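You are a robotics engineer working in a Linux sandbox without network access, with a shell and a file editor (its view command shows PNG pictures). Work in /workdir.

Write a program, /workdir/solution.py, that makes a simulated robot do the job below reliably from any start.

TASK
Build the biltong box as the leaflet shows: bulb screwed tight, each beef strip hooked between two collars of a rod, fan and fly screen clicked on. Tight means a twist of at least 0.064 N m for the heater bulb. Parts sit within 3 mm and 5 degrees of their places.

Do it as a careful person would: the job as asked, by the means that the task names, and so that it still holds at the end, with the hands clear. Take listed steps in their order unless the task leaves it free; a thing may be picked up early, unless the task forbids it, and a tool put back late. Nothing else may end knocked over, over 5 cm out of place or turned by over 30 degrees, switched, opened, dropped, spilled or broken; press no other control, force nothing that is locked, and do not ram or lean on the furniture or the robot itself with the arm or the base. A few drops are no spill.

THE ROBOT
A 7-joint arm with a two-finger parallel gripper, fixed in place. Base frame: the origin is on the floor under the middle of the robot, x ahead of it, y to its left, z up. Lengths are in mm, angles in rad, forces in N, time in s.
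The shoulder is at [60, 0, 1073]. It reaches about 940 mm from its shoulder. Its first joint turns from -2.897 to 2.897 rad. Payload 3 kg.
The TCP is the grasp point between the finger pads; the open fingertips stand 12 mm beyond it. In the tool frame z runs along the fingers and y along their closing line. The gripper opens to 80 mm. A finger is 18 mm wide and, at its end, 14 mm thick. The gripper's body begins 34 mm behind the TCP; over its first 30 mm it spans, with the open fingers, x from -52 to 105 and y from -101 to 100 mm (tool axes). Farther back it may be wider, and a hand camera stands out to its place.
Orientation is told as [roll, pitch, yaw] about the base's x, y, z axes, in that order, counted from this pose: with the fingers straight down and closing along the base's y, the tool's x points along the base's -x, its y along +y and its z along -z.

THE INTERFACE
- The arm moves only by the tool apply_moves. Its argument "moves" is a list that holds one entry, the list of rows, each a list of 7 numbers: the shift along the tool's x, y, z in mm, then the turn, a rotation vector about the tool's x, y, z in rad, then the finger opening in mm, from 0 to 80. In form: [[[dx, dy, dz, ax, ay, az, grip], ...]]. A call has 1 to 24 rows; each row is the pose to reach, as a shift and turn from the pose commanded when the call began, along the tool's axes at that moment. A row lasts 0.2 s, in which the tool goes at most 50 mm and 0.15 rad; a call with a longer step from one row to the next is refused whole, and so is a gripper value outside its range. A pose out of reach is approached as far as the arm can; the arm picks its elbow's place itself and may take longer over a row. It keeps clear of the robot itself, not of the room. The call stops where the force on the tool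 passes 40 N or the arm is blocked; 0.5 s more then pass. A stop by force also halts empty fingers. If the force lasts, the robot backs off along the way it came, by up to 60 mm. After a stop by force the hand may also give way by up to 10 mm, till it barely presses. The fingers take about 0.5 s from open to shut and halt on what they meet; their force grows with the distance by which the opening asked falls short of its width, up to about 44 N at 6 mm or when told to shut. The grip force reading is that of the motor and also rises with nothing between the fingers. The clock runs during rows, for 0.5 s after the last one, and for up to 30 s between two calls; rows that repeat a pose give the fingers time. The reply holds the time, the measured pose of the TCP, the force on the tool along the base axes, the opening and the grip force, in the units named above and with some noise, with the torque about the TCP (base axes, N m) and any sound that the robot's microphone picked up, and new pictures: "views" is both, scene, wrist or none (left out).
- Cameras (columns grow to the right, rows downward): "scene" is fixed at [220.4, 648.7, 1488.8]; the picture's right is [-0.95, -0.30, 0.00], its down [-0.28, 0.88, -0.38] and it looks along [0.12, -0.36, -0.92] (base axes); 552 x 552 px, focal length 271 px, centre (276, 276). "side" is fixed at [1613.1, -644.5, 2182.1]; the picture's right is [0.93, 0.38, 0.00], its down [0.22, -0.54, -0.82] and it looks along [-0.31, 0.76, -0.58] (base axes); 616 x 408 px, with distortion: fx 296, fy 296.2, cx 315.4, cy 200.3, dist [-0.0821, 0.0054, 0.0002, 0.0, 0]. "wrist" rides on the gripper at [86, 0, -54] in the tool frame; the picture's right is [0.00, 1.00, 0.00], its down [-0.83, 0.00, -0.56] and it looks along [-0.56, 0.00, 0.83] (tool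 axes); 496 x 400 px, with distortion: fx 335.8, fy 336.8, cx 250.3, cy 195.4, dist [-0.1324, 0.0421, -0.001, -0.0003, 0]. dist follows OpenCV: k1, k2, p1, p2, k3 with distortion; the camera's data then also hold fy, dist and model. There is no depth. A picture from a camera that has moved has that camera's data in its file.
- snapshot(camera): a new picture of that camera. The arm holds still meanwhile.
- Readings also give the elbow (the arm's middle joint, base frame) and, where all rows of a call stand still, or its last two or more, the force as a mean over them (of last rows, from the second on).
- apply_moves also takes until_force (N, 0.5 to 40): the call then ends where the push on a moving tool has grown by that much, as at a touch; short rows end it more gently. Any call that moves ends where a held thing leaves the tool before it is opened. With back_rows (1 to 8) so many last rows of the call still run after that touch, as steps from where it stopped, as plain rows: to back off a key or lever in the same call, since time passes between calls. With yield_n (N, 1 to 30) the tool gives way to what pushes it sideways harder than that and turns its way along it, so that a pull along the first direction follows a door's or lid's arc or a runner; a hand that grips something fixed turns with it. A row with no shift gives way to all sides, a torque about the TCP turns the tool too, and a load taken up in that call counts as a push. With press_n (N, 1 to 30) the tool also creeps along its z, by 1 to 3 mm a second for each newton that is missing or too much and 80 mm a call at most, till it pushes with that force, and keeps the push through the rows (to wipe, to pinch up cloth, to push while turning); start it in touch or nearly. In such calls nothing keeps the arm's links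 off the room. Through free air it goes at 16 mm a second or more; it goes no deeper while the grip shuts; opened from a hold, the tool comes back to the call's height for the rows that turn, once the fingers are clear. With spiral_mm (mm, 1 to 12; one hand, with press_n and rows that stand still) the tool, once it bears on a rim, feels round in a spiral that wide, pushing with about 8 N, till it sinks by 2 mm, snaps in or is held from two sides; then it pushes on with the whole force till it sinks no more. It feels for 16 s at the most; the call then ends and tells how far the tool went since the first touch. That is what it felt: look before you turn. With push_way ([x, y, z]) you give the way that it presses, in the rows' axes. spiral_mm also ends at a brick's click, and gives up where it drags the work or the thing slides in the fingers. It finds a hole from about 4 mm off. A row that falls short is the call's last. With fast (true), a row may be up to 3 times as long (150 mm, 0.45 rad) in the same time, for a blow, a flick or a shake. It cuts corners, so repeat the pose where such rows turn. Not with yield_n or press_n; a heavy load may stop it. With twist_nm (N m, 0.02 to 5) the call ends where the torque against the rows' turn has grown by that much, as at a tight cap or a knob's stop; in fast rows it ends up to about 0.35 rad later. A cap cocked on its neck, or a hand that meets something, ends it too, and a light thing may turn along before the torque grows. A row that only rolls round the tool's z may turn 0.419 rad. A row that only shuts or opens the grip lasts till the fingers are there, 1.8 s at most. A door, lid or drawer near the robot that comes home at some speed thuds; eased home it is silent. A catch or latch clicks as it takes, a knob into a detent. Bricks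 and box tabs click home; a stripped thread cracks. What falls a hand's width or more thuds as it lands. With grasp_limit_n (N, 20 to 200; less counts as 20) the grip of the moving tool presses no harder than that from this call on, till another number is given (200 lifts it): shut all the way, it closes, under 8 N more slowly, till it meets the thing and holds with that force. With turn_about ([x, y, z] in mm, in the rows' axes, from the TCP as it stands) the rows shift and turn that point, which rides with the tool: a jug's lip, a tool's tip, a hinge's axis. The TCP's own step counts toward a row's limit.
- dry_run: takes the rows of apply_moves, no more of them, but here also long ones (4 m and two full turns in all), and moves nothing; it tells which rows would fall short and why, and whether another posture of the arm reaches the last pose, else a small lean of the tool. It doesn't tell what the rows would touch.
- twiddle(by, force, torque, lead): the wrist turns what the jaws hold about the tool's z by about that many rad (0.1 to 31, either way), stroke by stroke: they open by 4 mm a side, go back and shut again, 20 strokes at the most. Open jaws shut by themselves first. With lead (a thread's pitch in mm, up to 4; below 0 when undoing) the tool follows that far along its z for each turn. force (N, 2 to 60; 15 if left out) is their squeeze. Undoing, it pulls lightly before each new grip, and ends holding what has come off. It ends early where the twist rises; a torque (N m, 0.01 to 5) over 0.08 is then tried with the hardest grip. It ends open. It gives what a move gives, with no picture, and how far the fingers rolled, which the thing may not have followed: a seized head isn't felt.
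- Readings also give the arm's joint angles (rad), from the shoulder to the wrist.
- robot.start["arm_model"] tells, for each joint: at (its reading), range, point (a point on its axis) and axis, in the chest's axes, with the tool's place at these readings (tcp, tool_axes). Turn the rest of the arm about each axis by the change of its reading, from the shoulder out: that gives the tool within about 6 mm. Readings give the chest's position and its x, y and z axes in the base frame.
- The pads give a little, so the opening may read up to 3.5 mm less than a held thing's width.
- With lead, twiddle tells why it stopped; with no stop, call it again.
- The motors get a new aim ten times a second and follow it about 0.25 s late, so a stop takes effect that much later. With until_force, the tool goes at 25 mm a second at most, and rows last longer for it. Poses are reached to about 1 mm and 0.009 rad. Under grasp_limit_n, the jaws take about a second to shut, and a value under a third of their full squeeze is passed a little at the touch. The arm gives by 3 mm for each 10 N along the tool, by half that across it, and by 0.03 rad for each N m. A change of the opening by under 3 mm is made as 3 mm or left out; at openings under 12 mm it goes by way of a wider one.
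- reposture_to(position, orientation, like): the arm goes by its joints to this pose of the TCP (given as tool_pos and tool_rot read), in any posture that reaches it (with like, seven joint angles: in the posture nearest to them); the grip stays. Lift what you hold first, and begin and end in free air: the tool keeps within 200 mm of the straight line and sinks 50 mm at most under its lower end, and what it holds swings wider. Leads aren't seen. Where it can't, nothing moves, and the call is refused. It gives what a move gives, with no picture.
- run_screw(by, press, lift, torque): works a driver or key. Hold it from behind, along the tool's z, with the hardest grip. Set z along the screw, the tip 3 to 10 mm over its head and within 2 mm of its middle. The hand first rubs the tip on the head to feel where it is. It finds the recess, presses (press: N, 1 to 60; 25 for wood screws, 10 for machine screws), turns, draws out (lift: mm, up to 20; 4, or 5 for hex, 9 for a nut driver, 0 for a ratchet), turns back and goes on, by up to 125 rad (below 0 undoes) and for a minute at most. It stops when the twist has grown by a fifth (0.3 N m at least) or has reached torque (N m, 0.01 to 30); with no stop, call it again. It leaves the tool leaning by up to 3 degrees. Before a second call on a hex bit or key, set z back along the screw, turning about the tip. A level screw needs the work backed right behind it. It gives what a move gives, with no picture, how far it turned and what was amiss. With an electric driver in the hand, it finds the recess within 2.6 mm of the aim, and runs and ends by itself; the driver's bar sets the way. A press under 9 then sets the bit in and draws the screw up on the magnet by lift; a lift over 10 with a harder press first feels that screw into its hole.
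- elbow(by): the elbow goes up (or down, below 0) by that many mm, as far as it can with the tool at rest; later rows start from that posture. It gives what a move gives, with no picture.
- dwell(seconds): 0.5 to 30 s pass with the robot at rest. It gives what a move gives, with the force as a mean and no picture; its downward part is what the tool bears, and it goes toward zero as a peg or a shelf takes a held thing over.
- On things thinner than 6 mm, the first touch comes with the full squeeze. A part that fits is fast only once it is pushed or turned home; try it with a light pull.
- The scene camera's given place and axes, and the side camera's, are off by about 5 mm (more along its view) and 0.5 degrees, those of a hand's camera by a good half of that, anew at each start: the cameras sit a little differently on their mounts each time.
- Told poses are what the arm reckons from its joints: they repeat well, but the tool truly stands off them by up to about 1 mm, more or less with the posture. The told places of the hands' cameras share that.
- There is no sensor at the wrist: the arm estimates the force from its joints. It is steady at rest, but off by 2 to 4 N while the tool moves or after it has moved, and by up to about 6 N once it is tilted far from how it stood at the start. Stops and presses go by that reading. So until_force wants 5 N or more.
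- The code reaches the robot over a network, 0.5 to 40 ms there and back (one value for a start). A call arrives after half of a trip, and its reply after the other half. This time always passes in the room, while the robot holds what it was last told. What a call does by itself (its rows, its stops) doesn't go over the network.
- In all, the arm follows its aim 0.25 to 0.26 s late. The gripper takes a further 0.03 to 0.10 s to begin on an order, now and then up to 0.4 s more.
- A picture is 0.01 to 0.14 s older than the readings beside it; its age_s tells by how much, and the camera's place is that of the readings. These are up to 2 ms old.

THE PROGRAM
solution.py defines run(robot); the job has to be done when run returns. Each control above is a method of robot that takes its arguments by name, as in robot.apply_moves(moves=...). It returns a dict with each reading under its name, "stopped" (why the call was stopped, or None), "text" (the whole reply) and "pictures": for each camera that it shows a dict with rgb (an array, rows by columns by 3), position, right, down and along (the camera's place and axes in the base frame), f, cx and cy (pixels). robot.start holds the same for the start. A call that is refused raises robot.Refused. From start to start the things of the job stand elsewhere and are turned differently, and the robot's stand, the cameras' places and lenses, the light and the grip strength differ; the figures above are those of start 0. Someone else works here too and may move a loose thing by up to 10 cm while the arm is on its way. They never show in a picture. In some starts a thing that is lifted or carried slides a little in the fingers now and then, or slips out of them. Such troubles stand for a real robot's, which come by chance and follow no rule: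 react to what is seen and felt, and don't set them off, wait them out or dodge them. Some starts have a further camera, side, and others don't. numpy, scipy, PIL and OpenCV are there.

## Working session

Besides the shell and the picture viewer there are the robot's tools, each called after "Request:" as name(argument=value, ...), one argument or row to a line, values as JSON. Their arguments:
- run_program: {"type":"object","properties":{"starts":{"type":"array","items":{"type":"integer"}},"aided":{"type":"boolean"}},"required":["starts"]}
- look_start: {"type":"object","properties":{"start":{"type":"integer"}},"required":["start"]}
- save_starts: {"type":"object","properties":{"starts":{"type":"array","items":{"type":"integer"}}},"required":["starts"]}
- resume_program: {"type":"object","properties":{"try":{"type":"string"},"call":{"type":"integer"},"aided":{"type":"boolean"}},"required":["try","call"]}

Start 0 reads:
time_s: 0.0
tool_pos: [99.4, 427.6, 1049.2]
tool_rot: [0.004, 0.0, 0.0]
contact_force: [0.0, 0.0, 0.0]
ft_torque: [0.0, 0.0, 0.0]
opening: 80.1
finger_force: 0.1
joint angles: [1.262, -0.339, 0.208, 2.485, 0.084, 0.988, 1.414]
elbow: [35.0, -23.1, 1398.1]
chest position: [-0.0, -0.1, 1072.9]
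chest axes: [[1.0, -0.0002, 0.0], [0.0002, 1.0, 0.0], [0.0, 0.0, 1.0]]
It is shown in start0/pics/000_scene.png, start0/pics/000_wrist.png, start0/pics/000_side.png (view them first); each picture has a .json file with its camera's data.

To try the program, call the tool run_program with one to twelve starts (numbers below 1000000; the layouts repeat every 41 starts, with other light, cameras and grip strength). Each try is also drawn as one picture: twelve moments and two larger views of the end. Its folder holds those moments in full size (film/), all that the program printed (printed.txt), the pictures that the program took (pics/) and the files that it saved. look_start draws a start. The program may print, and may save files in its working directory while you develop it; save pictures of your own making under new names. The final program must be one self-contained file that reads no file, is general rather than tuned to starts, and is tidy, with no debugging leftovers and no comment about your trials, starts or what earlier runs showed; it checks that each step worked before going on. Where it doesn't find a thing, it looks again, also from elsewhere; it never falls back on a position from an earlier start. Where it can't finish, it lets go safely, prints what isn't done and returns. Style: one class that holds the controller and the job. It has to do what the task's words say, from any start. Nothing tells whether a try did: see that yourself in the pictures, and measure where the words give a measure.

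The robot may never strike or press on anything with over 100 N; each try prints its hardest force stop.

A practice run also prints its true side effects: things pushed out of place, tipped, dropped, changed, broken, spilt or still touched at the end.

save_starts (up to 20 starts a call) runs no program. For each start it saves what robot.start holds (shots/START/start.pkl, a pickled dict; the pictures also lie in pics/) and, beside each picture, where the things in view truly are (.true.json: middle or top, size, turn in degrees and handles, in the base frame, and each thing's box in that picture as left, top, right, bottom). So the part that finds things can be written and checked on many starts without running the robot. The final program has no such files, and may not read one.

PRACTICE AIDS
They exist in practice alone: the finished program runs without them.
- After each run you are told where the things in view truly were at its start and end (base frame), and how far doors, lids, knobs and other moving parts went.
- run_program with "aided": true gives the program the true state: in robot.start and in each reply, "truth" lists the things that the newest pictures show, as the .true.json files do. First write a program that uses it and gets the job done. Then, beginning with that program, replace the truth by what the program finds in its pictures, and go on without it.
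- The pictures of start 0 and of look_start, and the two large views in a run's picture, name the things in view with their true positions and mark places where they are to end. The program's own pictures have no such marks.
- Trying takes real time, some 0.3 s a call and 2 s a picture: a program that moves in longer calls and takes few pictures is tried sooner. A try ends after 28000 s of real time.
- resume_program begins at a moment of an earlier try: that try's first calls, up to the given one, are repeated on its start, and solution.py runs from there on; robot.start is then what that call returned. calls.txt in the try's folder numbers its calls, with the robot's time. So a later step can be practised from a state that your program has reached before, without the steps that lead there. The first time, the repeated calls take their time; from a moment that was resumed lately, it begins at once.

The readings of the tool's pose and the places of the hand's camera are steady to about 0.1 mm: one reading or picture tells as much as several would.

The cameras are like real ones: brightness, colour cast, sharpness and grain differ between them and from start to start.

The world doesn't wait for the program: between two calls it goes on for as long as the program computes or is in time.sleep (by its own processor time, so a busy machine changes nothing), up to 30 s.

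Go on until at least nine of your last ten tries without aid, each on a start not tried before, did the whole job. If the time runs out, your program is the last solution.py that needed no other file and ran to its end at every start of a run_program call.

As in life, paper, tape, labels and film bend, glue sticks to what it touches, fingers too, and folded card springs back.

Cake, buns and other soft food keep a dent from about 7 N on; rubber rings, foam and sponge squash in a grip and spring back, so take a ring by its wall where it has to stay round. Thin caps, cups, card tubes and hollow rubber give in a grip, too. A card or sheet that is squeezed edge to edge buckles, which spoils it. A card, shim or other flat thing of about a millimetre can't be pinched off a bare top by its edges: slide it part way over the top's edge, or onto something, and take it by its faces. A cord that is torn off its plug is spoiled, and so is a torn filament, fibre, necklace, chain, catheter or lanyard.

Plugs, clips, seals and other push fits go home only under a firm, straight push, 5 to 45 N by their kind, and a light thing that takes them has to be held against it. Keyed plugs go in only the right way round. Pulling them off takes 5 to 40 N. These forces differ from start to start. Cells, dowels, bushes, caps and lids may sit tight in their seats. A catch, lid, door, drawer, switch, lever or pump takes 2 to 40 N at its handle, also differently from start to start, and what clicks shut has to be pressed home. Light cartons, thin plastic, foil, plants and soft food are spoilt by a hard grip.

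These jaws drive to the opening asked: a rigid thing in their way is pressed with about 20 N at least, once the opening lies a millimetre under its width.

```bash
cd /workdir; ls -laR . | head -100; cat start0/pics/*.json; nproc; free -g; python3 -V
```

```text
.:
total 16
drwxr-xr-x  4 agent agent 4096 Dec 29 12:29 .
drwxr-xr-x 22 root  root  4096 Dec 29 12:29 ..
drwxr-xr-x  2 agent agent 4096 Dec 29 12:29 pics
drwxr-xr-x  3 agent agent 4096 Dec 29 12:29 start0

./pics:
total 8
drwxr-xr-x 2 agent agent 4096 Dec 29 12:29 .
drwxr-xr-x 4 agent agent 4096 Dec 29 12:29 ..

./start0:
total 12
drwxr-xr-x 3 agent agent 4096 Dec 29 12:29 .
drwxr-xr-x 4 agent agent 4096 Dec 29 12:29 ..
drwxr-xr-x 2 agent agent 4096 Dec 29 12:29 pics

./start0/pics:
total 1364
drwxr-xr-x 2 agent agent   4096 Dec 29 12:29 .
drwxr-xr-x 3 agent agent   4096 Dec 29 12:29 ..
-rw-r--r-- 1 agent agent    197 Jan  1  1970 000_scene.json
-rw-r--r-- 1 agent agent 551710 Jan  1  1970 000_scene.png
-rw-r--r-- 1 agent agent    271 Jan  1  1970 000_side.json
-rw-r--r-- 1 agent agent 486912 Jan  1  1970 000_side.png
-rw-r--r-- 1 agent agent    270 Jan  1  1970 000_wrist.json
-rw-r--r-- 1 agent agent 334073 Jan  1  1970 000_wrist.png
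{"position": [220.4, 648.7, 1488.8], "right": [-0.9531, -0.3028, 0.0], "down": [-0.2799, 0.8811, -0.3812], "along": [0.1154, -0.3633, -0.9245], "f": 271.3, "cx": 276.0, "cy": 276.0, "age_s": 0.112}{"position": [1613.1, -644.5, 2182.1], "right": [0.9267, 0.3759, 0.0], "down": [0.2176, -0.5365, -0.8154], "along": [-0.3065, 0.7556, -0.5789], "f": 296.0, "cx": 315.4, "cy": 200.3, "fy": 296.2, "dist": [-0.0821, 0.0054, 0.0002, 0.0, 0], "model": "radial", "age_s": 0.09}{"position": [12.7, 427.3, 1103.2], "right": [0.001, 1.0, 0.0006], "down": [0.8271, -0.0012, 0.5621], "along": [0.562, -0.0001, -0.8271], "f": 335.8, "cx": 250.3, "cy": 195.4, "fy": 336.8, "dist": [-0.1324, 0.0421, -0.001, -0.0003, 0], "model": "radial", "age_s": 0.022}2
               total        used        free      shared  buff/cache   available
Mem:               3           0           3           0           0           3
Swap:              0           0           0
Python 3.13.15
```

View /workdir/start0/pics/000_scene.png

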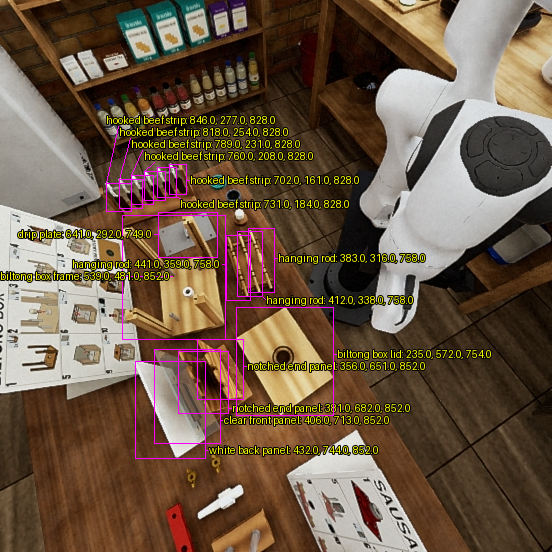

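View /workdir/start0/pics/000_wrist.png

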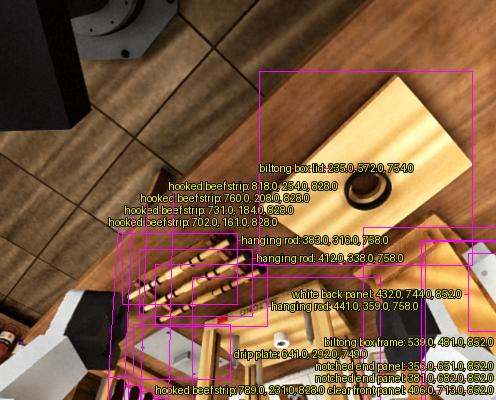

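View /workdir/start0/pics/000_side.png

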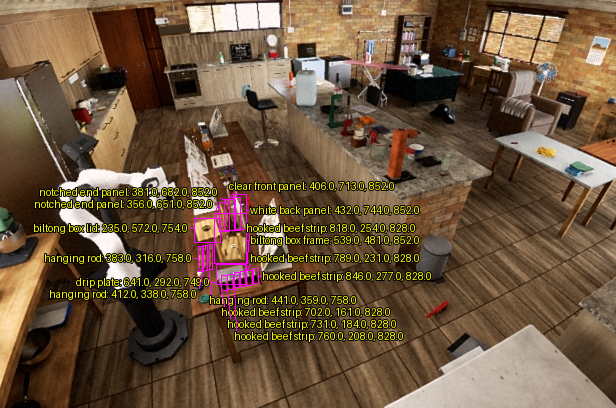

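Request:
save_starts(
  starts=[0,1,2,3,4,5,6,7,8,9,10,11,12,13,14,15,16,17,18,19],
)

```text
shots/0: start.pkl, pics/000_scene.true.json, pics/000_wrist.true.json, pics/000_side.true.json
shots/1: start.pkl, pics/000_scene.true.json, pics/000_wrist.true.json, pics/000_side.true.json
shots/2: start.pkl, pics/000_scene.true.json, pics/000_wrist.true.json, pics/000_side.true.json
shots/3: start.pkl, pics/000_scene.true.json, pics/000_wrist.true.json, pics/000_side.true.json
shots/4: start.pkl, pics/000_scene.true.json, pics/000_wrist.true.json
shots/5: start.pkl, pics/000_scene.true.json, pics/000_wrist.true.json, pics/000_side.true.json
shots/6: start.pkl, pics/000_scene.true.json, pics/000_wrist.true.json, pics/000_side.true.json
shots/7: start.pkl, pics/000_scene.true.json, pics/000_wrist.true.json, pics/000_side.true.json
shots/8: start.pkl, pics/000_scene.true.json, pics/000_wrist.true.json, pics/000_side.true.json
shots/9: start.pkl, pics/000_scene.true.json, pics/000_wrist.true.json, pics/000_side.true.json
shots/10: start.pkl, pics/000_scene.true.json, pics/000_wrist.true.json, pics/000_side.true.json
shots/11: start.pkl, pics/000_scene.true.json, pics/000_wrist.true.json, pics/000_side.true.json
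shots/12: start.pkl, pics/000_scene.true.json, pics/000_wrist.true.json, pics/000_side.true.json
shots/13: start.pkl, pics/000_scene.true.json, pics/000_wrist.true.json, pics/000_side.true.json
shots/14: start.pkl, pics/000_scene.true.json, pics/000_wrist.true.json, pics/000_side.true.json
shots/15: start.pkl, pics/000_scene.true.json, pics/000_wrist.true.json, pics/000_side.true.json
shots/16: start.pkl, pics/000_scene.true.json, pics/000_wrist.true.json, pics/000_side.true.json
shots/17: start.pkl, pics/000_scene.true.json, pics/000_wrist.true.json, pics/000_side.true.json
shots/18: start.pkl, pics/000_scene.true.json, pics/000_wrist.true.json, pics/000_side.true.json
shots/19: start.pkl, pics/000_scene.true.json, pics/000_wrist.true.json, pics/000_side.true.json
```

Request:
look_start(
  start=1,
)

```text
time_s: 0.0
tool_pos: [88.1, 546.4, 1025.3]
tool_rot: [0.0, 0.0, 0.0]
contact_force: [0.0, 0.0, 0.0]
ft_torque: [0.0, 0.0, 0.0]
opening: 80.0
finger_force: 0.2
joint angles: [1.503, 0.047, 0.017, 2.135, -0.002, 0.962, 1.52]
elbow: [65.1, 97.2, 1384.9]
chest position: [0.1, -0.1, 1073.0]
chest axes: [[1.0, -0.0002, 0.0], [0.0002, 1.0, 0.0], [0.0, 0.0, 1.0]]
pictures: runs/002_start1/pics/000_scene.png, runs/002_start1/pics/000_wrist.png, runs/002_start1/pics/000_side.png
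```

```bash
cd /workdir; ls -R shots/0 runs; cat shots/0/pics/000_scene.true.json; echo; python3 -c "
import pickle
s=pickle.load(open('shots/0/start.pkl','rb'))
for k,v in s.items():
    if k=='pictures':
        for c,p in v.items(): print(c,{a:(b.shape if a=='rgb' else b) for a,b in p.items()})
    else: print(k,v)
"; pip list 2>/dev/null
```

```text
runs:
002_start1

runs/002_start1:
pics

runs/002_start1/pics:
000_scene.json
000_scene.png
000_side.json
000_side.png
000_wrist.json
000_wrist.png

shots/0:
pics
start.pkl

shots/0/pics:
000_scene.json
000_scene.png
000_scene.true.json
000_side.json
000_side.png
000_side.true.json
000_wrist.json
000_wrist.png
000_wrist.true.json
{"time_s": 0.0, "things": [{"name": "biltong box frame", "centre": [539.0, 481.0, 852.0], "size": [220.0, 163.0, 224.0], "yaw": -59.0, "tilt": 0, "foot_top_z": [740.0, 964.0], "box": [122, 215, 225, 339]}, {"name": "drip plate", "centre": [641.0, 292.0, 749.0], "size": [166.0, 106.0, 19.0], "yaw": 42.0, "tilt": 0, "foot_top_z": [740.0, 759.0], "box": [158, 212, 217, 257]}, {"name": "notched end panel", "centre": [356.0, 651.0, 852.0], "size": [129.0, 4.0, 200.0], "yaw": -39.0, "tilt": 1, "foot_top_z": [752.0, 952.0], "box": [197, 339, 243, 399]}, {"name": "notched end panel", "centre": [381.0, 682.0, 852.0], "size": [129.0, 4.0, 200.0], "yaw": -39.0, "tilt": 1, "foot_top_z": [752.0, 952.0], "box": [178, 351, 228, 413]}, {"name": "clear front panel", "centre": [406.0, 713.0, 852.0], "size": [189.0, 4.0, 200.0], "yaw": -39.0, "tilt": 1, "foot_top_z": [752.0, 952.0], "box": [154, 349, 220, 443]}, {"name": "white back panel", "centre": [432.0, 744.0, 852.0], "size": [189.0, 4.0, 200.0], "yaw": -39.0, "tilt": 1, "foot_top_z": [752.0, 952.0], "box": [135, 361, 205, 458]}, {"name": "hanging rod", "centre":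 [383.0, 316.0, 758.0], "size": [222.0, 14.0, 14.0], "yaw": -54.0, "tilt": 7, "foot_top_z": [750.0, 766.0], "box": [248, 228, 274, 292]}, {"name": "hanging rod", "centre": [412.0, 338.0, 758.0], "size": [222.0, 14.0, 14.0], "yaw": -54.0, "tilt": 7, "foot_top_z": [750.0, 766.0], "box": [237, 231, 262, 296]}, {"name": "hanging rod", "centre": [441.0, 359.0, 758.0], "size": [222.0, 14.0, 14.0], "yaw": -54.0, "tilt": 7, "foot_top_z": [750.0, 766.0], "box": [226, 235, 250, 300]}, {"name": "hooked beef strip", "centre": [702.0, 161.0, 828.0], "size": [24.0, 19.0, 120.0], "yaw": 39.0, "tilt": 0, "foot_top_z": [768.0, 888.0], "box": [169, 164, 186, 194]}, {"name": "hooked beef strip", "centre": [731.0, 184.0, 828.0], "size": [24.0, 19.0, 120.0], "yaw": 39.0, "tilt": 0, "foot_top_z": [768.0, 888.0], "box": [157, 167, 176, 197]}, {"name": "hooked beef strip", "centre": [760.0, 208.0, 828.0], "size": [24.0, 19.0, 120.0], "yaw": 39.0, "tilt": 0, "foot_top_z": [768.0, 888.0], "box": [144, 171, 165, 200]}, {"name": "hooked beef strip", "centre": [789.0, 231.0, 828.0], "size": [24.0, 19.0, 120.0], "yaw": 39.0, "tilt": 0, "foot_top_z": [768.0, 888.0], "box": [131, 175, 153, 204]}, {"name": "hooked beef strip", "centre": [818.0, 254.0, 828.0], "size": [24.0, 19.0, 120.0], "yaw": 39.0, "tilt": 0, "foot_top_z": [768.0, 888.0], "box": [119, 179, 142, 208]}, {"name": "hooked beef strip", "centre": [846.0, 277.0, 828.0], "size": [24.0, 19.0, 120.0], "yaw": 39.0, "tilt": 0, "foot_top_z": [768.0, 888.0], "box": [106, 183, 131, 211]}, {"name": "biltong box lid", "centre": [235.0, 572.0, 754.0], "size": [220.0, 160.0, 28.0], "yaw": -40.0, "tilt": 0, "foot_top_z": [740.0, 768.0], "box": [236, 307, 333, 415]}]}
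stopped None
text time_s: 0.0
tool_pos: [99.4, 427.6, 1049.2]
tool_rot: [0.004, 0.0, 0.0]
contact_force: [0.0, 0.0, 0.0]
ft_torque: [0.0, 0.0, 0.0]
opening: 80.1
finger_force: 0.1
joint angles: [1.262, -0.339, 0.208, 2.485, 0.084, 0.988, 1.414]
elbow: [35.0, -23.1, 1398.1]
chest position: [-0.0, -0.1, 1072.9]
chest axes: [[1.0, -0.0002, 0.0], [0.0002, 1.0, 0.0], [0.0, 0.0, 1.0]]
time_s 0.0
tool_pos [99.4, 427.6, 1049.2]
tool_rot [0.004, 0.0, 0.0]
contact_force [0.0, 0.0, 0.0]
ft_torque [0.0, 0.0, 0.0]
opening 80.1
finger_force 0.1
joint angles [1.262, -0.339, 0.208, 2.485, 0.084, 0.988, 1.414]
elbow [35.0, -23.1, 1398.1]
chest position [-0.0, -0.1, 1072.9]
chest axes [[1.0, -0.0002, 0.0], [0.0002, 1.0, 0.0], [0.0, 0.0, 1.0]]
scene {'position': array([ 220.4,  648.7, 1488.8]), 'right': array([-0.9531, -0.3028,  0.    ]), 'down': array([-0.2799,  0.8811, -0.3812]), 'along': array([ 0.1154, -0.3633, -0.9245]), 'f': 271.3, 'cx': 276.0, 'cy': 276.0, 'age_s': 0.112, 'rgb': (552, 552, 3)}
wrist {'position': array([  12.7,  427.3, 1103.2]), 'right': array([1.e-03, 1.e+00, 6.e-04]), 'down': array([ 0.8271, -0.0012,  0.5621]), 'along': array([ 5.620e-01, -1.000e-04, -8.271e-01]), 'f': 335.8, 'cx': 250.3, 'cy': 195.4, 'fy': 336.8, 'dist': array([-0.1324,  0.0421, -0.001 , -0.0003,  0.    ]), 'model': 'radial', 'age_s': 0.022, 'rgb': (400, 496, 3)}
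side {'position': array([1613.1, -644.5, 2182.1]), 'right': array([0.9267, 0.3759, 0.    ]), 'down': array([ 0.2176, -0.5365, -0.8154]), 'along': array([-0.3065,  0.7556, -0.5789]), 'f': 296.0, 'cx': 315.4, 'cy': 200.3, 'fy': 296.2, 'dist': array([-0.0821,  0.0054,  0.0002,  0.    ,  0.    ]), 'model': 'radial', 'age_s': 0.09, 'rgb': (408, 616, 3)}
arm_model {'at': [1.26205, -0.33929, 0.20839, 2.48587, 0.08308, 0.98698, 1.41372], 'range': [[-2.86234, 2.86234], [-1.72788, 1.72788], [-2.86234, 2.86234], [0.10472, 3.03687], [-2.86234, 2.86234], [-0.57596, 3.12414], [-3.64774, 2.07694]], 'point': [[60.0, 0.0, 0.0], [60.0, 0.0, 0.0], [28.0, -100.2, 298.0], [34.9, -22.5, 324.8], [85.5, 340.2, 182.8], [85.5, 340.2, 182.8], [99.4, 427.4, 76.0]], 'axis': [[0.0, 0.0, 1.0], [-0.9527, 0.3039, 0.0], [-0.1011, -0.3171, 0.943], [-0.9914, 0.1115, -0.0689], [0.1309, 0.8255, -0.549], [-0.9876, 0.1569, 0.0005], [0.0, 0.0027, -1.0]], 'slides': [False, False, False, False, False, False, False], 'tcp': [99.3, 427.6, -24.0], 'tool_axes': [[-1.0, 0.0005, 0.0], [0.0005, 1.0, 0.0027], [0.0, 0.0027, -1.0]]}
```

View /workdir/runs/002_start1/pics/000_scene.png

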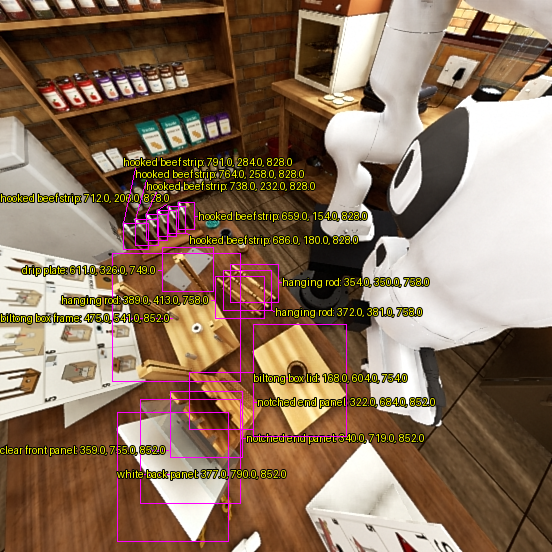

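```bash
cd /workdir; mkdir -p v; python3 -c "
from PIL import Image
im=Image.open('shots/0/pics/000_scene.png').crop((0,130,360,490)).resize((1260,1260),Image.LANCZOS); im.save('v/a.png')
W=Image.new('RGB',(552*3,552*2))
for i in range(6):
    W.paste(Image.open(f'shots/{i+2}/pics/000_scene.png'),(552*(i%3),552*(i//3)))
W.save('v/b.png')
"
python3 - <<'E'
import json,pickle
for s in range(20):
    d={}
    import glob
    for f in glob.glob(f'/workdir/shots/{s}/pics/*.true.json'):
        for t in json.load(open(f))['things']:
            d[(t['name'],tuple(t['centre']))]=t
    st=pickle.load(open(f'/workdir/shots/{s}/start.pkl','rb'))
    print(s,st['tool_pos'],st['tool_rot'],st['chest position'],st['pictures']['scene']['position'],st['pictures']['scene']['f'],st['pictures']['scene']['rgb'].shape,st['pictures']['wrist']['rgb'].shape,st['pictures']['wrist']['f'])
    seen=set()
    for k,t in sorted(d.items()):
        if k[0] in seen: continue
        seen.add(k[0])
        print('    ',k[0],sum(1 for q in d if q[0]==k[0]),t['centre'],t['size'],t['yaw'],t['tilt'],t['foot_top_z'])
    if s>3: break
E
```

```text
0 [99.4, 427.6, 1049.2] [0.004, 0.0, 0.0] [-0.0, -0.1, 1072.9] [ 220.4  648.7 1488.8] 271.3 (552, 552, 3) (400, 496, 3) 335.8
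     biltong box frame 1 [539.0, 481.0, 852.0] [220.0, 163.0, 224.0] -59.0 0 [740.0, 964.0]
     biltong box lid 1 [235.0, 572.0, 754.0] [220.0, 160.0, 28.0] -40.0 0 [740.0, 768.0]
     clear front panel 1 [406.0, 713.0, 852.0] [189.0, 4.0, 200.0] -39.0 1 [752.0, 952.0]
     drip plate 1 [641.0, 292.0, 749.0] [166.0, 106.0, 19.0] 42.0 0 [740.0, 759.0]
     hanging rod 3 [383.0, 316.0, 758.0] [222.0, 14.0, 14.0] -54.0 7 [750.0, 766.0]
     hooked beef strip 6 [702.0, 161.0, 828.0] [24.0, 19.0, 120.0] 39.0 0 [768.0, 888.0]
     notched end panel 2 [356.0, 651.0, 852.0] [129.0, 4.0, 200.0] -39.0 1 [752.0, 952.0]
     white back panel 1 [432.0, 744.0, 852.0] [189.0, 4.0, 200.0] -39.0 1 [752.0, 952.0]
1 [88.1, 546.4, 1025.3] [0.0, 0.0, 0.0] [0.1, -0.1, 1073.0] [ 220.4  648.3 1329. ] 185.0 (552, 552, 3) (400, 496, 3) 335.8
     biltong box frame 1 [475.0, 541.0, 852.0] [220.0, 163.0, 224.0] -44.0 0 [740.0, 964.0]
     biltong box lid 1 [168.0, 604.0, 754.0] [220.0, 160.0, 28.0] -49.0 0 [740.0, 768.0]
     clear front panel 1 [359.0, 755.0, 852.0] [189.0, 4.0, 200.0] -27.0 1 [752.0, 952.0]
     drip plate 1 [611.0, 326.0, 749.0] [166.0, 106.0, 19.0] -109.0 0 [740.0, 759.0]
     hanging rod 3 [354.0, 350.0, 758.0] [222.0, 14.0, 14.0] -30.0 7 [750.0, 766.0]
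     hooked beef strip 6 [659.0, 154.0, 828.0] [24.0, 19.0, 120.0] 45.0 0 [768.0, 888.0]
     notched end panel 2 [322.0, 684.0, 852.0] [129.0, 4.0, 200.0] -27.0 1 [752.0, 952.0]
     white back panel 1 [377.0, 790.0, 852.0] [189.0, 4.0, 200.0] -27.0 1 [752.0, 952.0]
2 [401.1, 216.3, 1115.0] [0.0, 0.0, 0.0] [-0.0, -0.1, 1073.1] [ 220.3  648.6 1486.3] 194.5 (552, 552, 3) (400, 496, 3) 335.8
     biltong box frame 1 [381.0, 466.0, 852.0] [220.0, 163.0, 224.0] -45.0 0 [740.0, 964.0]
     biltong box lid 1 [67.0, 535.0, 754.0] [220.0, 160.0, 28.0] 136.0 0 [740.0, 768.0]
     clear front panel 1 [256.0, 722.0, 852.0] [189.0, 4.0, 200.0] -56.0 1 [752.0, 952.0]
     drip plate 1 [535.0, 310.0, 749.0] [166.0, 106.0, 19.0] 47.0 0 [740.0, 759.0]
     hanging rod 3 [234.0, 287.0, 758.0] [222.0, 14.0, 14.0] -41.0 7 [750.0, 766.0]
     hooked beef strip 6 [570.0, 156.0, 828.0] [24.0, 19.0, 120.0] 40.0 0 [768.0, 888.0]
     notched end panel 2 [190.0, 677.0, 852.0] [129.0, 4.0, 200.0] -56.0 1 [752.0, 952.0]
     white back panel 1 [290.0, 744.0, 852.0] [189.0, 4.0, 200.0] -56.0 1 [752.0, 952.0]
3 [370.6, 150.1, 1102.3] [0.0, 0.0, 0.0] [0.1, -0.1, 1073.1] [ 399.7  648.6 1328.8] 185.0 (552, 552, 3) (400, 496, 3) 335.8
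     biltong box frame 1 [470.0, 454.0, 852.0] [220.0, 163.0, 224.0] 140.0 0 [740.0, 964.0]
     biltong box lid 1 [137.0, 552.0, 754.0] [220.0, 160.0, 28.0] 150.0 0 [740.0, 768.0]
     clear front panel 1 [366.0, 691.0, 852.0] [189.0, 4.0, 200.0] -57.0 1 [752.0, 952.0]
     drip plate 1 [674.0, 324.0, 749.0] [166.0, 106.0, 19.0] 45.0 0 [740.0, 759.0]
     hanging rod 3 [317.0, 315.0, 758.0] [222.0, 14.0, 14.0] -53.0 7 [750.0, 766.0]
     hooked beef strip 6 [638.0, 113.0, 828.0] [24.0, 19.0, 120.0] 47.0 0 [768.0, 888.0]
     notched end panel 2 [299.0, 647.0, 852.0] [129.0, 4.0, 200.0] -57.0 1 [752.0, 952.0]
     white back panel 1 [400.0, 713.0, 852.0] [189.0, 4.0, 200.0] -57.0 1 [752.0, 952.0]
4 [133.4, 395.1, 1022.9] [0.0, 0.0, -0.002] [-0.1, 0.1, 1073.1] [ 399.4  499.3 1488.7] 206.0 (552, 552, 3) (400, 496, 3) 335.8
     biltong box frame 1 [447.0, 633.0, 852.0] [220.0, 163.0, 224.0] 137.0 0 [740.0, 964.0]
     biltong box lid 1 [94.0, 735.0, 754.0] [220.0, 160.0, 28.0] -54.0 0 [740.0, 768.0]
     clear front panel 1 [323.0, 843.0, 852.0] [189.0, 4.0, 200.0] -67.0 1 [752.0, 952.0]
     drip plate 1 [644.0, 493.0, 749.0] [166.0, 106.0, 19.0] 46.0 0 [740.0, 759.0]
     hanging rod 3 [305.0, 435.0, 758.0] [222.0, 14.0, 14.0] -28.0 7 [750.0, 766.0]
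     hooked beef strip 6 [602.0, 286.0, 828.0] [24.0, 19.0, 120.0] 39.0 0 [768.0, 888.0]
     notched end panel 2 [249.0, 812.0, 852.0] [129.0, 4.0, 200.0] -67.0 1 [752.0, 952.0]
     white back panel 1 [359.0, 859.0, 852.0] [189.0, 4.0, 200.0] -67.0 1 [752.0, 952.0]
```

View /workdir/v/a.png

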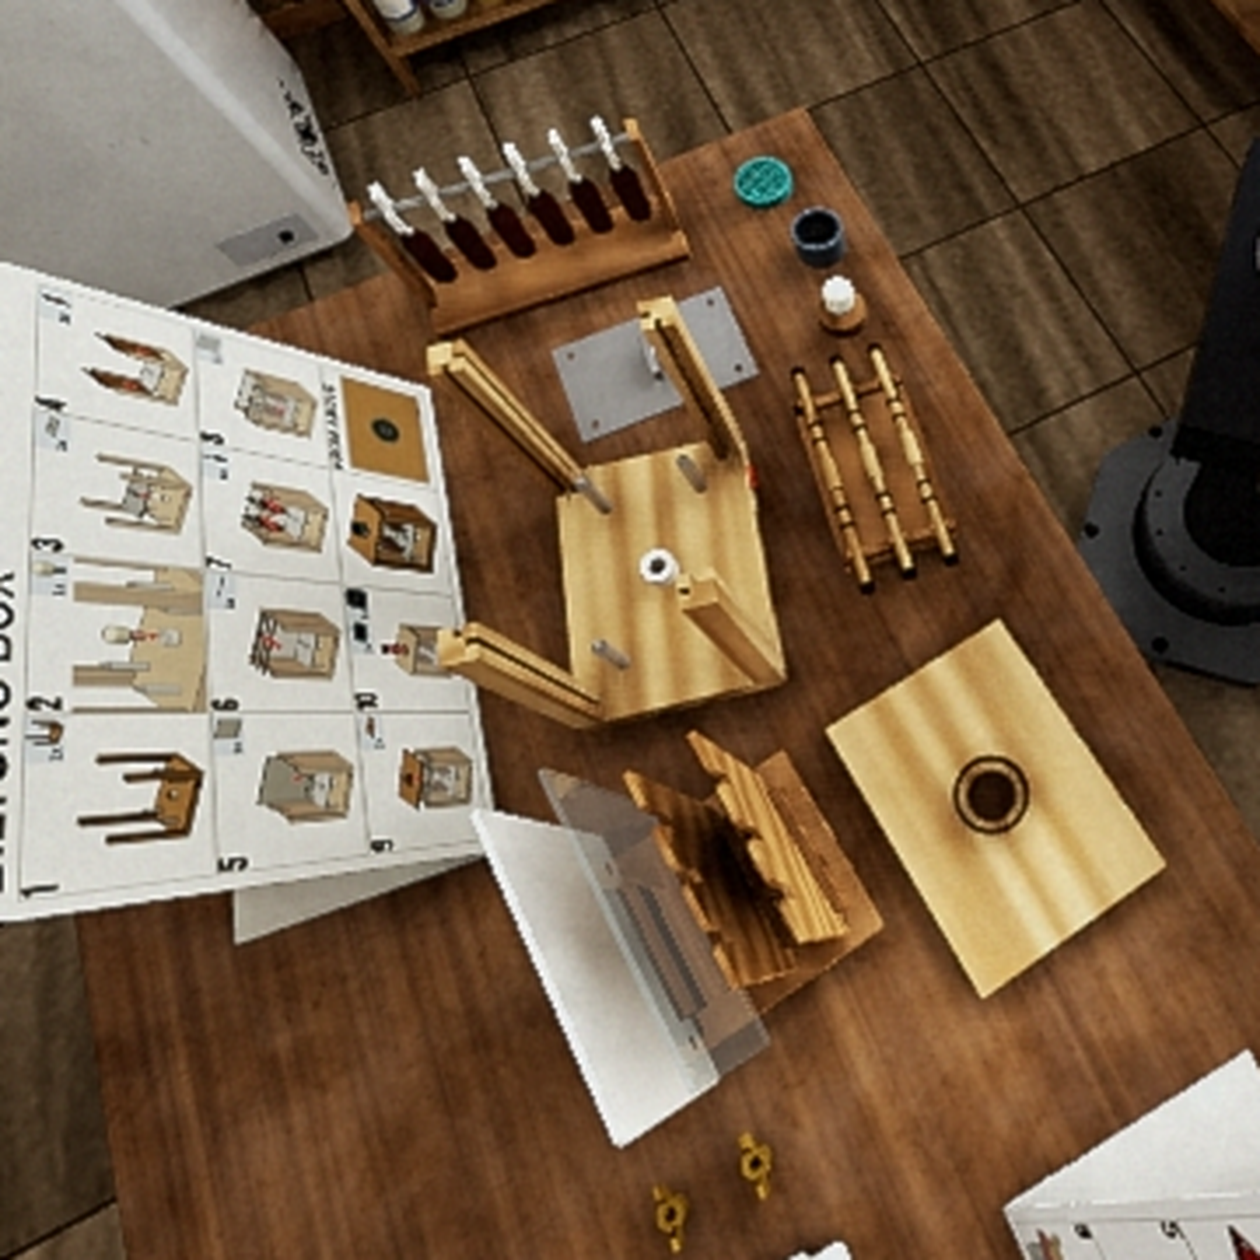

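View /workdir/v/b.png

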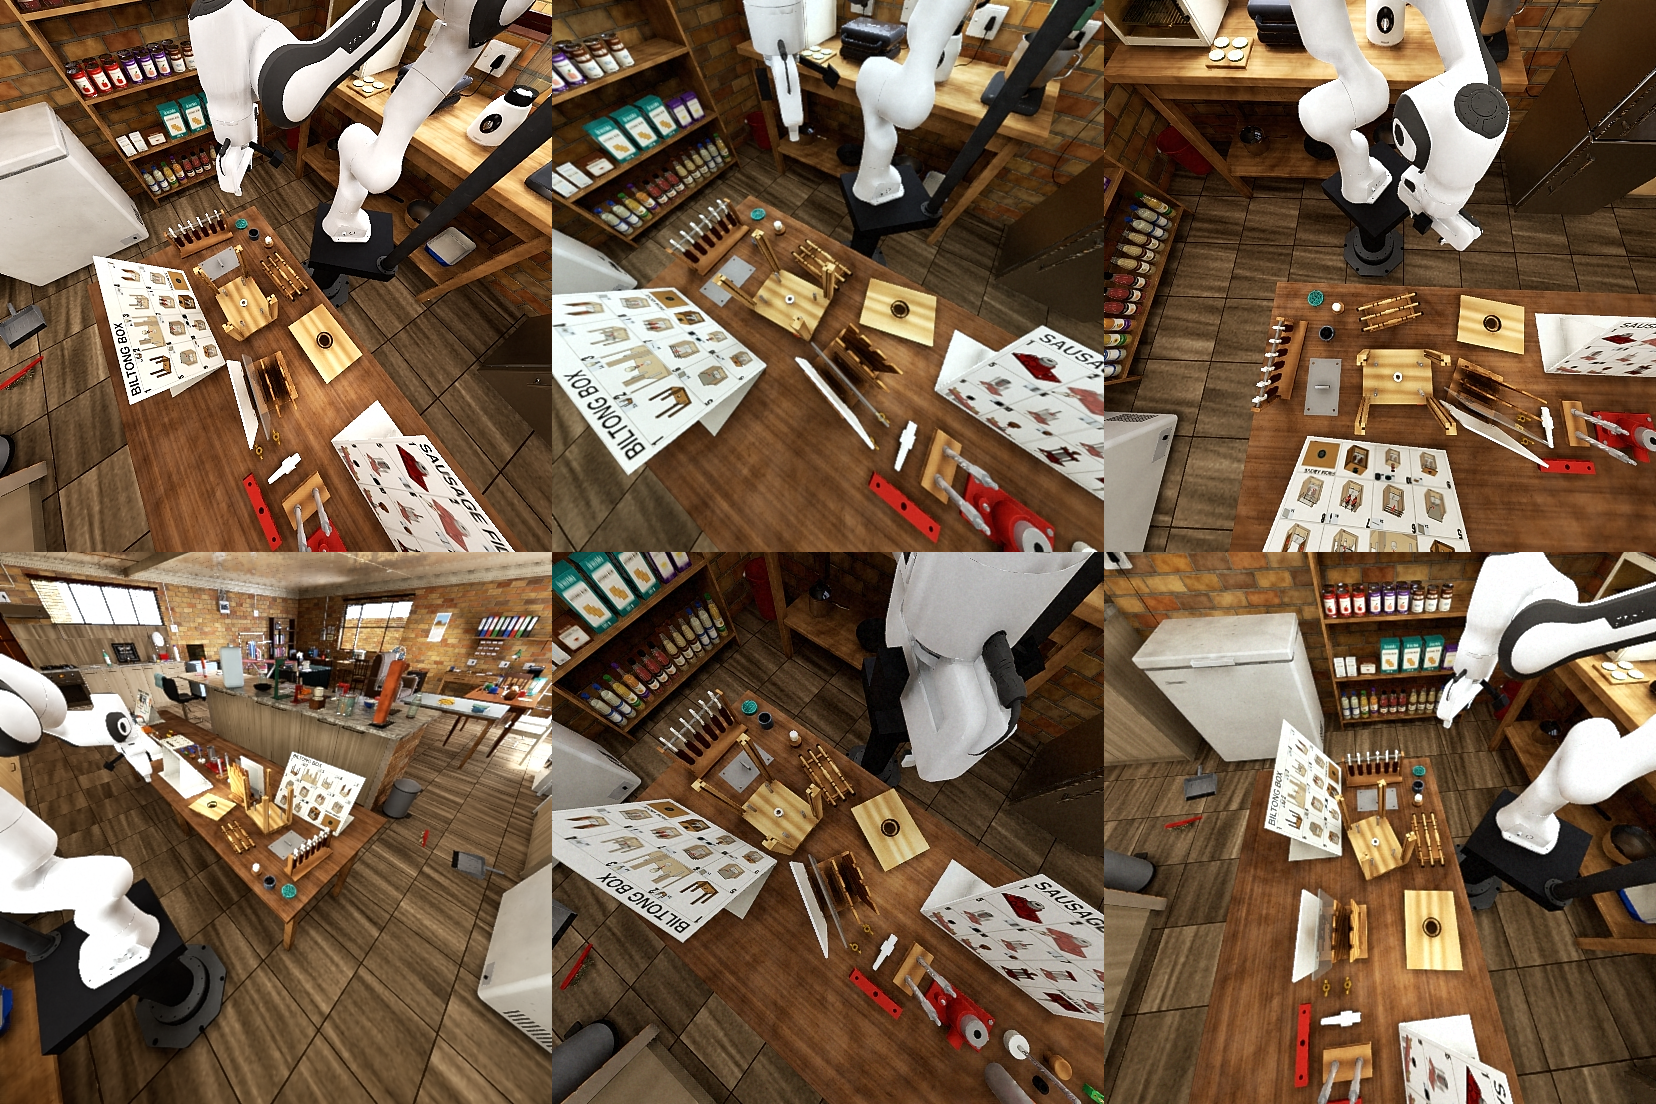

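```bash
cd /workdir; cat > base.py <<'E'
import numpy as np, cv2, pickle, json
from scipy.spatial.transform import Rotation as Rot
R0=np.diag([-1.,1.,-1.])
CAM_P=np.array([86.,0,-54]); 
def rpy2R(r): return Rot.from_euler('xyz',r).as_matrix()@R0
def R2rpy(R): return Rot.from_matrix(R@R0).as_euler('xyz')
def down(yaw,pitch=0.): return Rot.from_euler('z',yaw).as_matrix()@Rot.from_euler('y',pitch).as_matrix()@R0
class B:
    def __init__(s,robot):
        s.r=robot; s.last=robot.start; s.p=np.array(robot.start['tool_pos'],float); s.R=rpy2R(robot.start['tool_rot']); s.g=80; s.n=0; s.shots=[]
    def sync(s):
        s.p=np.array(s.last['tool_pos'],float); s.R=rpy2R(s.last['tool_rot'])
    def go(s,p=None,R=None,g=None,step=45,**kw):
        p=s.p if p is None else np.array(p,float); R=s.R if R is None else R
        if g is not None: s.g=g
        while True:
            d=s.R.T@(p-s.p); w=Rot.from_matrix(s.R.T@R).as_rotvec()
            n=max(1,int(np.ceil(max(np.linalg.norm(d)/step,np.linalg.norm(w)/0.14))))
            m=min(n,24)
            rows=[[*(d*(i+1)/n),*(w*(i+1)/n),s.g] for i in range(m)]
            s.last=s.r.apply_moves(moves=[[[float(x) for x in r] for r in rows]],**kw)
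            s.p=s.p+s.R@d*m/n; s.R=s.R@Rot.from_rotvec(w*m/n).as_matrix()
            if s.last['stopped']:
                print('STOP',s.last['stopped']); s.sync(); return s.last
            if m==n: return s.last
    def snap(s,tag='',cam='wrist'):
        o=s.r.snapshot(camera=cam); pic=o['pictures'][cam]
        s.shots.append(dict(tag=tag,pic=pic,truth=o.get('truth'),tool_pos=o.get('tool_pos'),tool_rot=o.get('tool_rot')))
        return o
    def view(s,target,dist,yaw,elev,tag=''):
        # camera looks at target from dist, heading yaw, elev = angle under horizon
        R=down(yaw,elev-np.arctan2(0.8271,0.562))
        al=R@np.array([-0.562,0,0.8271])
        c=np.array(target,float)-al*dist
        p=c-R@CAM_P
        s.go(p,R); 
        o=s.snap(tag); print(tag,np.round(p),o['tool_pos'],o['tool_rot'],o['joint angles'])
        return o
    def save(s): pickle.dump(s.shots,open('shots.pkl','wb'))
E
cat base.py > solution.py; cat >> solution.py <<'E'
def run(robot):
    b=B(robot); D=np.radians
    b.go([300,350,1200],down(D(45)))
    print(b.last['text'])
    o=b.view([780,640,900],520,D(42),D(30),'leaf'); print(o['text']); print(o.keys())
    b.view([780,640,900],330,D(42),D(35),'leaf')
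    b.go([450,400,1200])
    b.view([500,450,740],600,D(42),D(80),'top')
    o=b.view([520,150,740],400,D(42),D(70),'small'); print(o['truth'])
    b.save()
E
```

```text
(no output)
```

Request:
run_program(
  starts=[0],
  aided=true,
)

```text
start 0: the program crashed; ended at 4 s after 3 calls; force stops 0; side effects: none; picture: runs/003_start0/film.png
truly, at the start (base frame, mm): biltong box frame middle [539.0, 481.0, 852.0], turned -59.0 degrees; drip plate middle [641.0, 292.0, 749.0], turned 42.0 degrees; notched end panel middle [356.0, 651.0, 852.0], turned -39.0 degrees; notched end panel middle [381.0, 682.0, 852.0], turned -39.0 degrees; clear front panel middle [406.0, 713.0, 852.0], turned -39.0 degrees; white back panel middle [432.0, 744.0, 852.0], turned -39.0 degrees; hanging rod middle [383.0, 316.0, 758.0], turned -54.0 degrees; hanging rod middle [412.0, 338.0, 758.0], turned -54.0 degrees; hanging rod middle [441.0, 359.0, 758.0], turned -54.0 degrees; hooked beef strip middle [702.0, 161.0, 828.0], turned 39.0 degrees; hooked beef strip middle [731.0, 184.0, 828.0], turned 39.0 degrees; hooked beef strip middle [760.0, 208.0, 828.0], turned 39.0 degrees; hooked beef strip middle [789.0, 231.0, 828.0], turned 39.0 degrees; hooked beef strip middle [818.0, 254.0, 828.0], turned 39.0 degrees; hooked beef strip middle [846.0, 277.0, 828.0], turned 39.0 degrees; biltong box lid middle [235.0, 572.0, 754.0], turned -40.0 degrees
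truly, at the end (base frame, mm): biltong box frame middle [539.0, 481.0, 852.0], turned -59.0 degrees; drip plate middle [641.0, 292.0, 749.0], turned 42.0 degrees; notched end panel middle [356.0, 651.0, 852.0], turned -39.0 degrees; notched end panel middle [381.0, 682.0, 852.0], turned -39.0 degrees; clear front panel middle [406.0, 713.0, 852.0], turned -39.0 degrees; white back panel middle [432.0, 744.0, 852.0], turned -39.0 degrees; hanging rod middle [383.0, 316.0, 758.0], turned -54.0 degrees; hanging rod middle [412.0, 338.0, 758.0], turned -54.0 degrees; hanging rod middle [441.0, 359.0, 758.0], turned -54.0 degrees; hooked beef strip middle [702.0, 161.0, 828.0], turned 39.0 degrees; hooked beef strip middle [731.0, 184.0, 828.0], turned 39.0 degrees; hooked beef strip middle [760.0, 208.0, 828.0], turned 39.0 degrees; hooked beef strip middle [789.0, 231.0, 828.0], turned 39.0 degrees; hooked beef strip middle [818.0, 254.0, 828.0], turned 39.0 degrees; hooked beef strip middle [846.0, 277.0, 828.0], turned 39.0 degrees; biltong box lid middle [235.0, 572.0, 754.0], turned -40.0 degrees
time_s: 1.9
tool_pos: [300.5, 349.8, 1199.8]
tool_rot: [-0.002, 0.007, 0.784]
contact_force: [-1.5, -0.6, -0.2]
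ft_torque: [0.02, 0.03, 0.18]
opening: 80.1
finger_force: 0.0
joint angles: [1.22, -0.435, -0.204, 2.173, -0.087, 1.401, 0.264]
elbow: [55.0, -62.1, 1394.0]
joints allow a turn about the tool's z of: [1.92, -4.712]
chest position: [-0.0, -0.1, 1072.9]
chest axes: [[1.0, -0.0001, 0.0], [0.0001, 1.0, 0.0], [0.0, 0.0, 1.0]]
Traceback (most recent call last):
  File "solution.py", line 44, in run
    o=b.view([780,640,900],520,D(42),D(30),'leaf'); print(o['text']); print(o.keys())
  File "solution.py", line 37, in view
    o=s.snap(tag); print(tag,np.round(p),o['tool_pos'],o['tool_rot'],o['joint angles'])
                                         ~^^^^^^^^^^^^
KeyError: 'tool_pos'
```

```bash
cd /workdir; sed -i "s/print(tag,np.round(p),o\['tool_pos'\],o\['tool_rot'\],o\['joint angles'\])/print(tag,np.round(p),s.last['tool_pos'],s.last['tool_rot'],s.last['joint angles'])/; s/tool_pos=o.get('tool_pos'),tool_rot=o.get('tool_rot')/tool_pos=s.last.get('tool_pos'),tool_rot=s.last.get('tool_rot')/" base.py solution.py
```

```text
(no output)
```

Request:
run_program(
  starts=[0],
  aided=true,
)

```text
start 0: the program ran to its end; ended at 11 s after 10 calls; force stops 0; side effects: none; picture: runs/004_start0/film.png
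truly, at the start (base frame, mm): biltong box frame middle [539.0, 481.0, 852.0], turned -59.0 degrees; drip plate middle [641.0, 292.0, 749.0], turned 42.0 degrees; notched end panel middle [356.0, 651.0, 852.0], turned -39.0 degrees; notched end panel middle [381.0, 682.0, 852.0], turned -39.0 degrees; clear front panel middle [406.0, 713.0, 852.0], turned -39.0 degrees; white back panel middle [432.0, 744.0, 852.0], turned -39.0 degrees; hanging rod middle [383.0, 316.0, 758.0], turned -54.0 degrees; hanging rod middle [412.0, 338.0, 758.0], turned -54.0 degrees; hanging rod middle [441.0, 359.0, 758.0], turned -54.0 degrees; hooked beef strip middle [702.0, 161.0, 828.0], turned 39.0 degrees; hooked beef strip middle [731.0, 184.0, 828.0], turned 39.0 degrees; hooked beef strip middle [760.0, 208.0, 828.0], turned 39.0 degrees; hooked beef strip middle [789.0, 231.0, 828.0], turned 39.0 degrees; hooked beef strip middle [818.0, 254.0, 828.0], turned 39.0 degrees; hooked beef strip middle [846.0, 277.0, 828.0], turned 39.0 degrees; biltong box lid middle [235.0, 572.0, 754.0], turned -40.0 degrees
truly, at the end (base frame, mm): biltong box frame middle [539.0, 481.0, 852.0], turned -59.0 degrees; drip plate middle [641.0, 292.0, 749.0], turned 42.0 degrees; notched end panel middle [356.0, 651.0, 852.0], turned -39.0 degrees; notched end panel middle [381.0, 682.0, 852.0], turned -39.0 degrees; clear front panel middle [406.0, 713.0, 852.0], turned -39.0 degrees; white back panel middle [432.0, 744.0, 852.0], turned -39.0 degrees; hanging rod middle [383.0, 316.0, 758.0], turned -54.0 degrees; hanging rod middle [412.0, 338.0, 758.0], turned -54.0 degrees; hanging rod middle [441.0, 359.0, 758.0], turned -54.0 degrees; hooked beef strip middle [702.0, 161.0,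 828.0], turned 39.0 degrees; hooked beef strip middle [731.0, 184.0, 828.0], turned 39.0 degrees; hooked beef strip middle [760.0, 208.0, 828.0], turned 39.0 degrees; hooked beef strip middle [789.0, 231.0, 828.0], turned 39.0 degrees; hooked beef strip middle [818.0, 254.0, 828.0], turned 39.0 degrees; hooked beef strip middle [846.0, 277.0, 828.0], turned 39.0 degrees; biltong box lid middle [235.0, 572.0, 754.0], turned -40.0 degrees
, -0.408, 0.817, 0.204, 2.227, -0.024]
small [ 470.  105. 1042.] [469.8, 104.5, 1041.5] [0.002, 0.25, 0.737] [0.958, -0.258, -0.634, 2.34, -0.253, 1.258, -0.271]
[{'name': 'biltong box frame', 'centre': [539.0, 481.0, 852.0], 'size': [220.0, 163.0, 224.0], 'yaw': -59.0, 'tilt': 0, 'foot_top_z': [740.0, 964.0]}, {'name': 'drip plate', 'centre': [641.0, 292.0, 749.0], 'size': [166.0, 106.0, 19.0], 'yaw': 42.0, 'tilt': 0, 'foot_top_z': [740.0, 759.0]}, {'name': 'notched end panel', 'centre': [356.0, 651.0, 852.0], 'size': [129.0, 4.0, 200.0], 'yaw': -39.0, 'tilt': 1, 'foot_top_z': [752.0, 952.0]}, {'name': 'notched end panel', 'centre': [381.0, 682.0, 852.0], 'size': [129.0, 4.0, 200.0], 'yaw': -39.0, 'tilt': 1, 'foot_top_z': [752.0, 952.0]}, {'name': 'clear front panel', 'centre': [406.0, 713.0, 852.0], 'size': [189.0, 4.0, 200.0], 'yaw': -39.0, 'tilt': 1, 'foot_top_z': [752.0, 952.0]}, {'name': 'white back panel', 'centre': [432.0, 744.0, 852.0], 'size': [189.0, 4.0, 200.0], 'yaw': -39.0, 'tilt': 1, 'foot_top_z': [752.0, 952.0]}, {'name': 'hanging rod', 'centre': [383.0, 316.0, 758.0], 'size': [222.0, 14.0, 14.0], 'yaw': -54.0, 'tilt': 7, 'foot_top_z': [750.0, 766.0]}, {'name': 'hanging rod', 'centre': [412.0, 338.0, 758.0], 'size': [222.0, 14.0, 14.0], 'yaw': -54.0, 'tilt': 7, 'foot_top_z': [750.0, 766.0]}, {'name': 'hanging rod', 'centre':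 [441.0, 359.0, 758.0], 'size': [222.0, 14.0, 14.0], 'yaw': -54.0, 'tilt': 7, 'foot_top_z': [750.0, 766.0]}, {'name': 'hooked beef strip', 'centre': [702.0, 161.0, 828.0], 'size': [24.0, 19.0, 120.0], 'yaw': 39.0, 'tilt': 0, 'foot_top_z': [768.0, 888.0]}, {'name': 'hooked beef strip', 'centre': [731.0, 184.0, 828.0], 'size': [24.0, 19.0, 120.0], 'yaw': 39.0, 'tilt': 0, 'foot_top_z': [768.0, 888.0]}, {'name': 'hooked beef strip', 'centre': [760.0, 208.0, 828.0], 'size': [24.0, 19.0, 120.0], 'yaw': 39.0, 'tilt': 0, 'foot_top_z': [768.0, 888.0]}, {'name': 'hooked beef strip', 'centre': [789.0, 231.0, 828.0], 'size': [24.0, 19.0, 120.0], 'yaw': 39.0, 'tilt': 0, 'foot_top_z': [768.0, 888.0]}, {'name': 'hooked beef strip', 'centre': [818.0, 254.0, 828.0], 'size': [24.0, 19.0, 120.0], 'yaw': 39.0, 'tilt': 0, 'foot_top_z': [768.0, 888.0]}, {'name': 'hooked beef strip', 'centre': [846.0, 277.0, 828.0], 'size': [24.0, 19.0, 120.0], 'yaw': 39.0, 'tilt': 0, 'foot_top_z': [768.0, 888.0]}, {'name': 'biltong box lid', 'centre': [235.0, 572.0, 754.0], 'size': [220.0, 160.0, 28.0], 'yaw': -40.0, 'tilt': 0, 'foot_top_z': [740.0, 768.0]}]
```

```bash
cd /workdir; ls runs/004_start0 runs/004_start0/pics; cat runs/004_start0/calls.txt | cut -c1-200; cat > mont.py <<'E'
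import sys,pickle,numpy as np,cv2
# mont.py run idx,idx scale cols
def mont(ims,cols,out,scale=1.0):
    ims=[cv2.resize(i,None,fx=scale,fy=scale,interpolation=cv2.INTER_CUBIC if scale>1 else cv2.INTER_AREA) if scale!=1 else i for i in ims]
    h=max(i.shape[0] for i in ims); w=max(i.shape[1] for i in ims)
    rows=(len(ims)+cols-1)//cols
    W=np.zeros((h*rows,w*cols,3),np.uint8)
    for k,i in enumerate(ims): W[h*(k//cols):h*(k//cols)+i.shape[0],w*(k%cols):w*(k%cols)+i.shape[1]]=i
    cv2.imwrite(out,W[...,::-1])
if __name__=='__main__':
    import glob
    run=glob.glob(f'/workdir/runs/{sys.argv[1]}*')[0]
    S=pickle.load(open(run+'/shots.pkl','rb'))
    idx=[int(i) for i in sys.argv[2].split(',')] if sys.argv[2]!='all' else range(len(S))
    ims=[]
    for i in idx:
        im=S[i]['pic']['rgb'][::-1,::-1].copy(); cv2.putText(im,f"{i} {S[i]['tag']}",(4,12),0,0.4,(0,255,0),1); ims.append(im)
    mont(ims,int(sys.argv[4]),'/workdir/v/m.png',float(sys.argv[3]))
E
python3 mont.py 004 all 1.7 2
```

```text
runs/004_start0:
calls.txt
film
film.png
pics
printed.txt
shots.pkl
solution.py

runs/004_start0/pics:
000_scene.json
000_scene.png
000_side.json
000_side.png
000_wrist.json
000_wrist.png
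003_wrist.json
003_wrist.png
006_wrist.json
006_wrist.png
009_wrist.json
009_wrist.png
012_wrist.json
012_wrist.png
1 1.9 s apply_moves
2 3.6 s apply_moves
3 3.6 s snapshot
4 5.1 s apply_moves
5 5.1 s snapshot
6 7.0 s apply_moves
7 8.9 s apply_moves
8 8.9 s snapshot
9 11.4 s apply_moves
10 11.4 s snapshot
```

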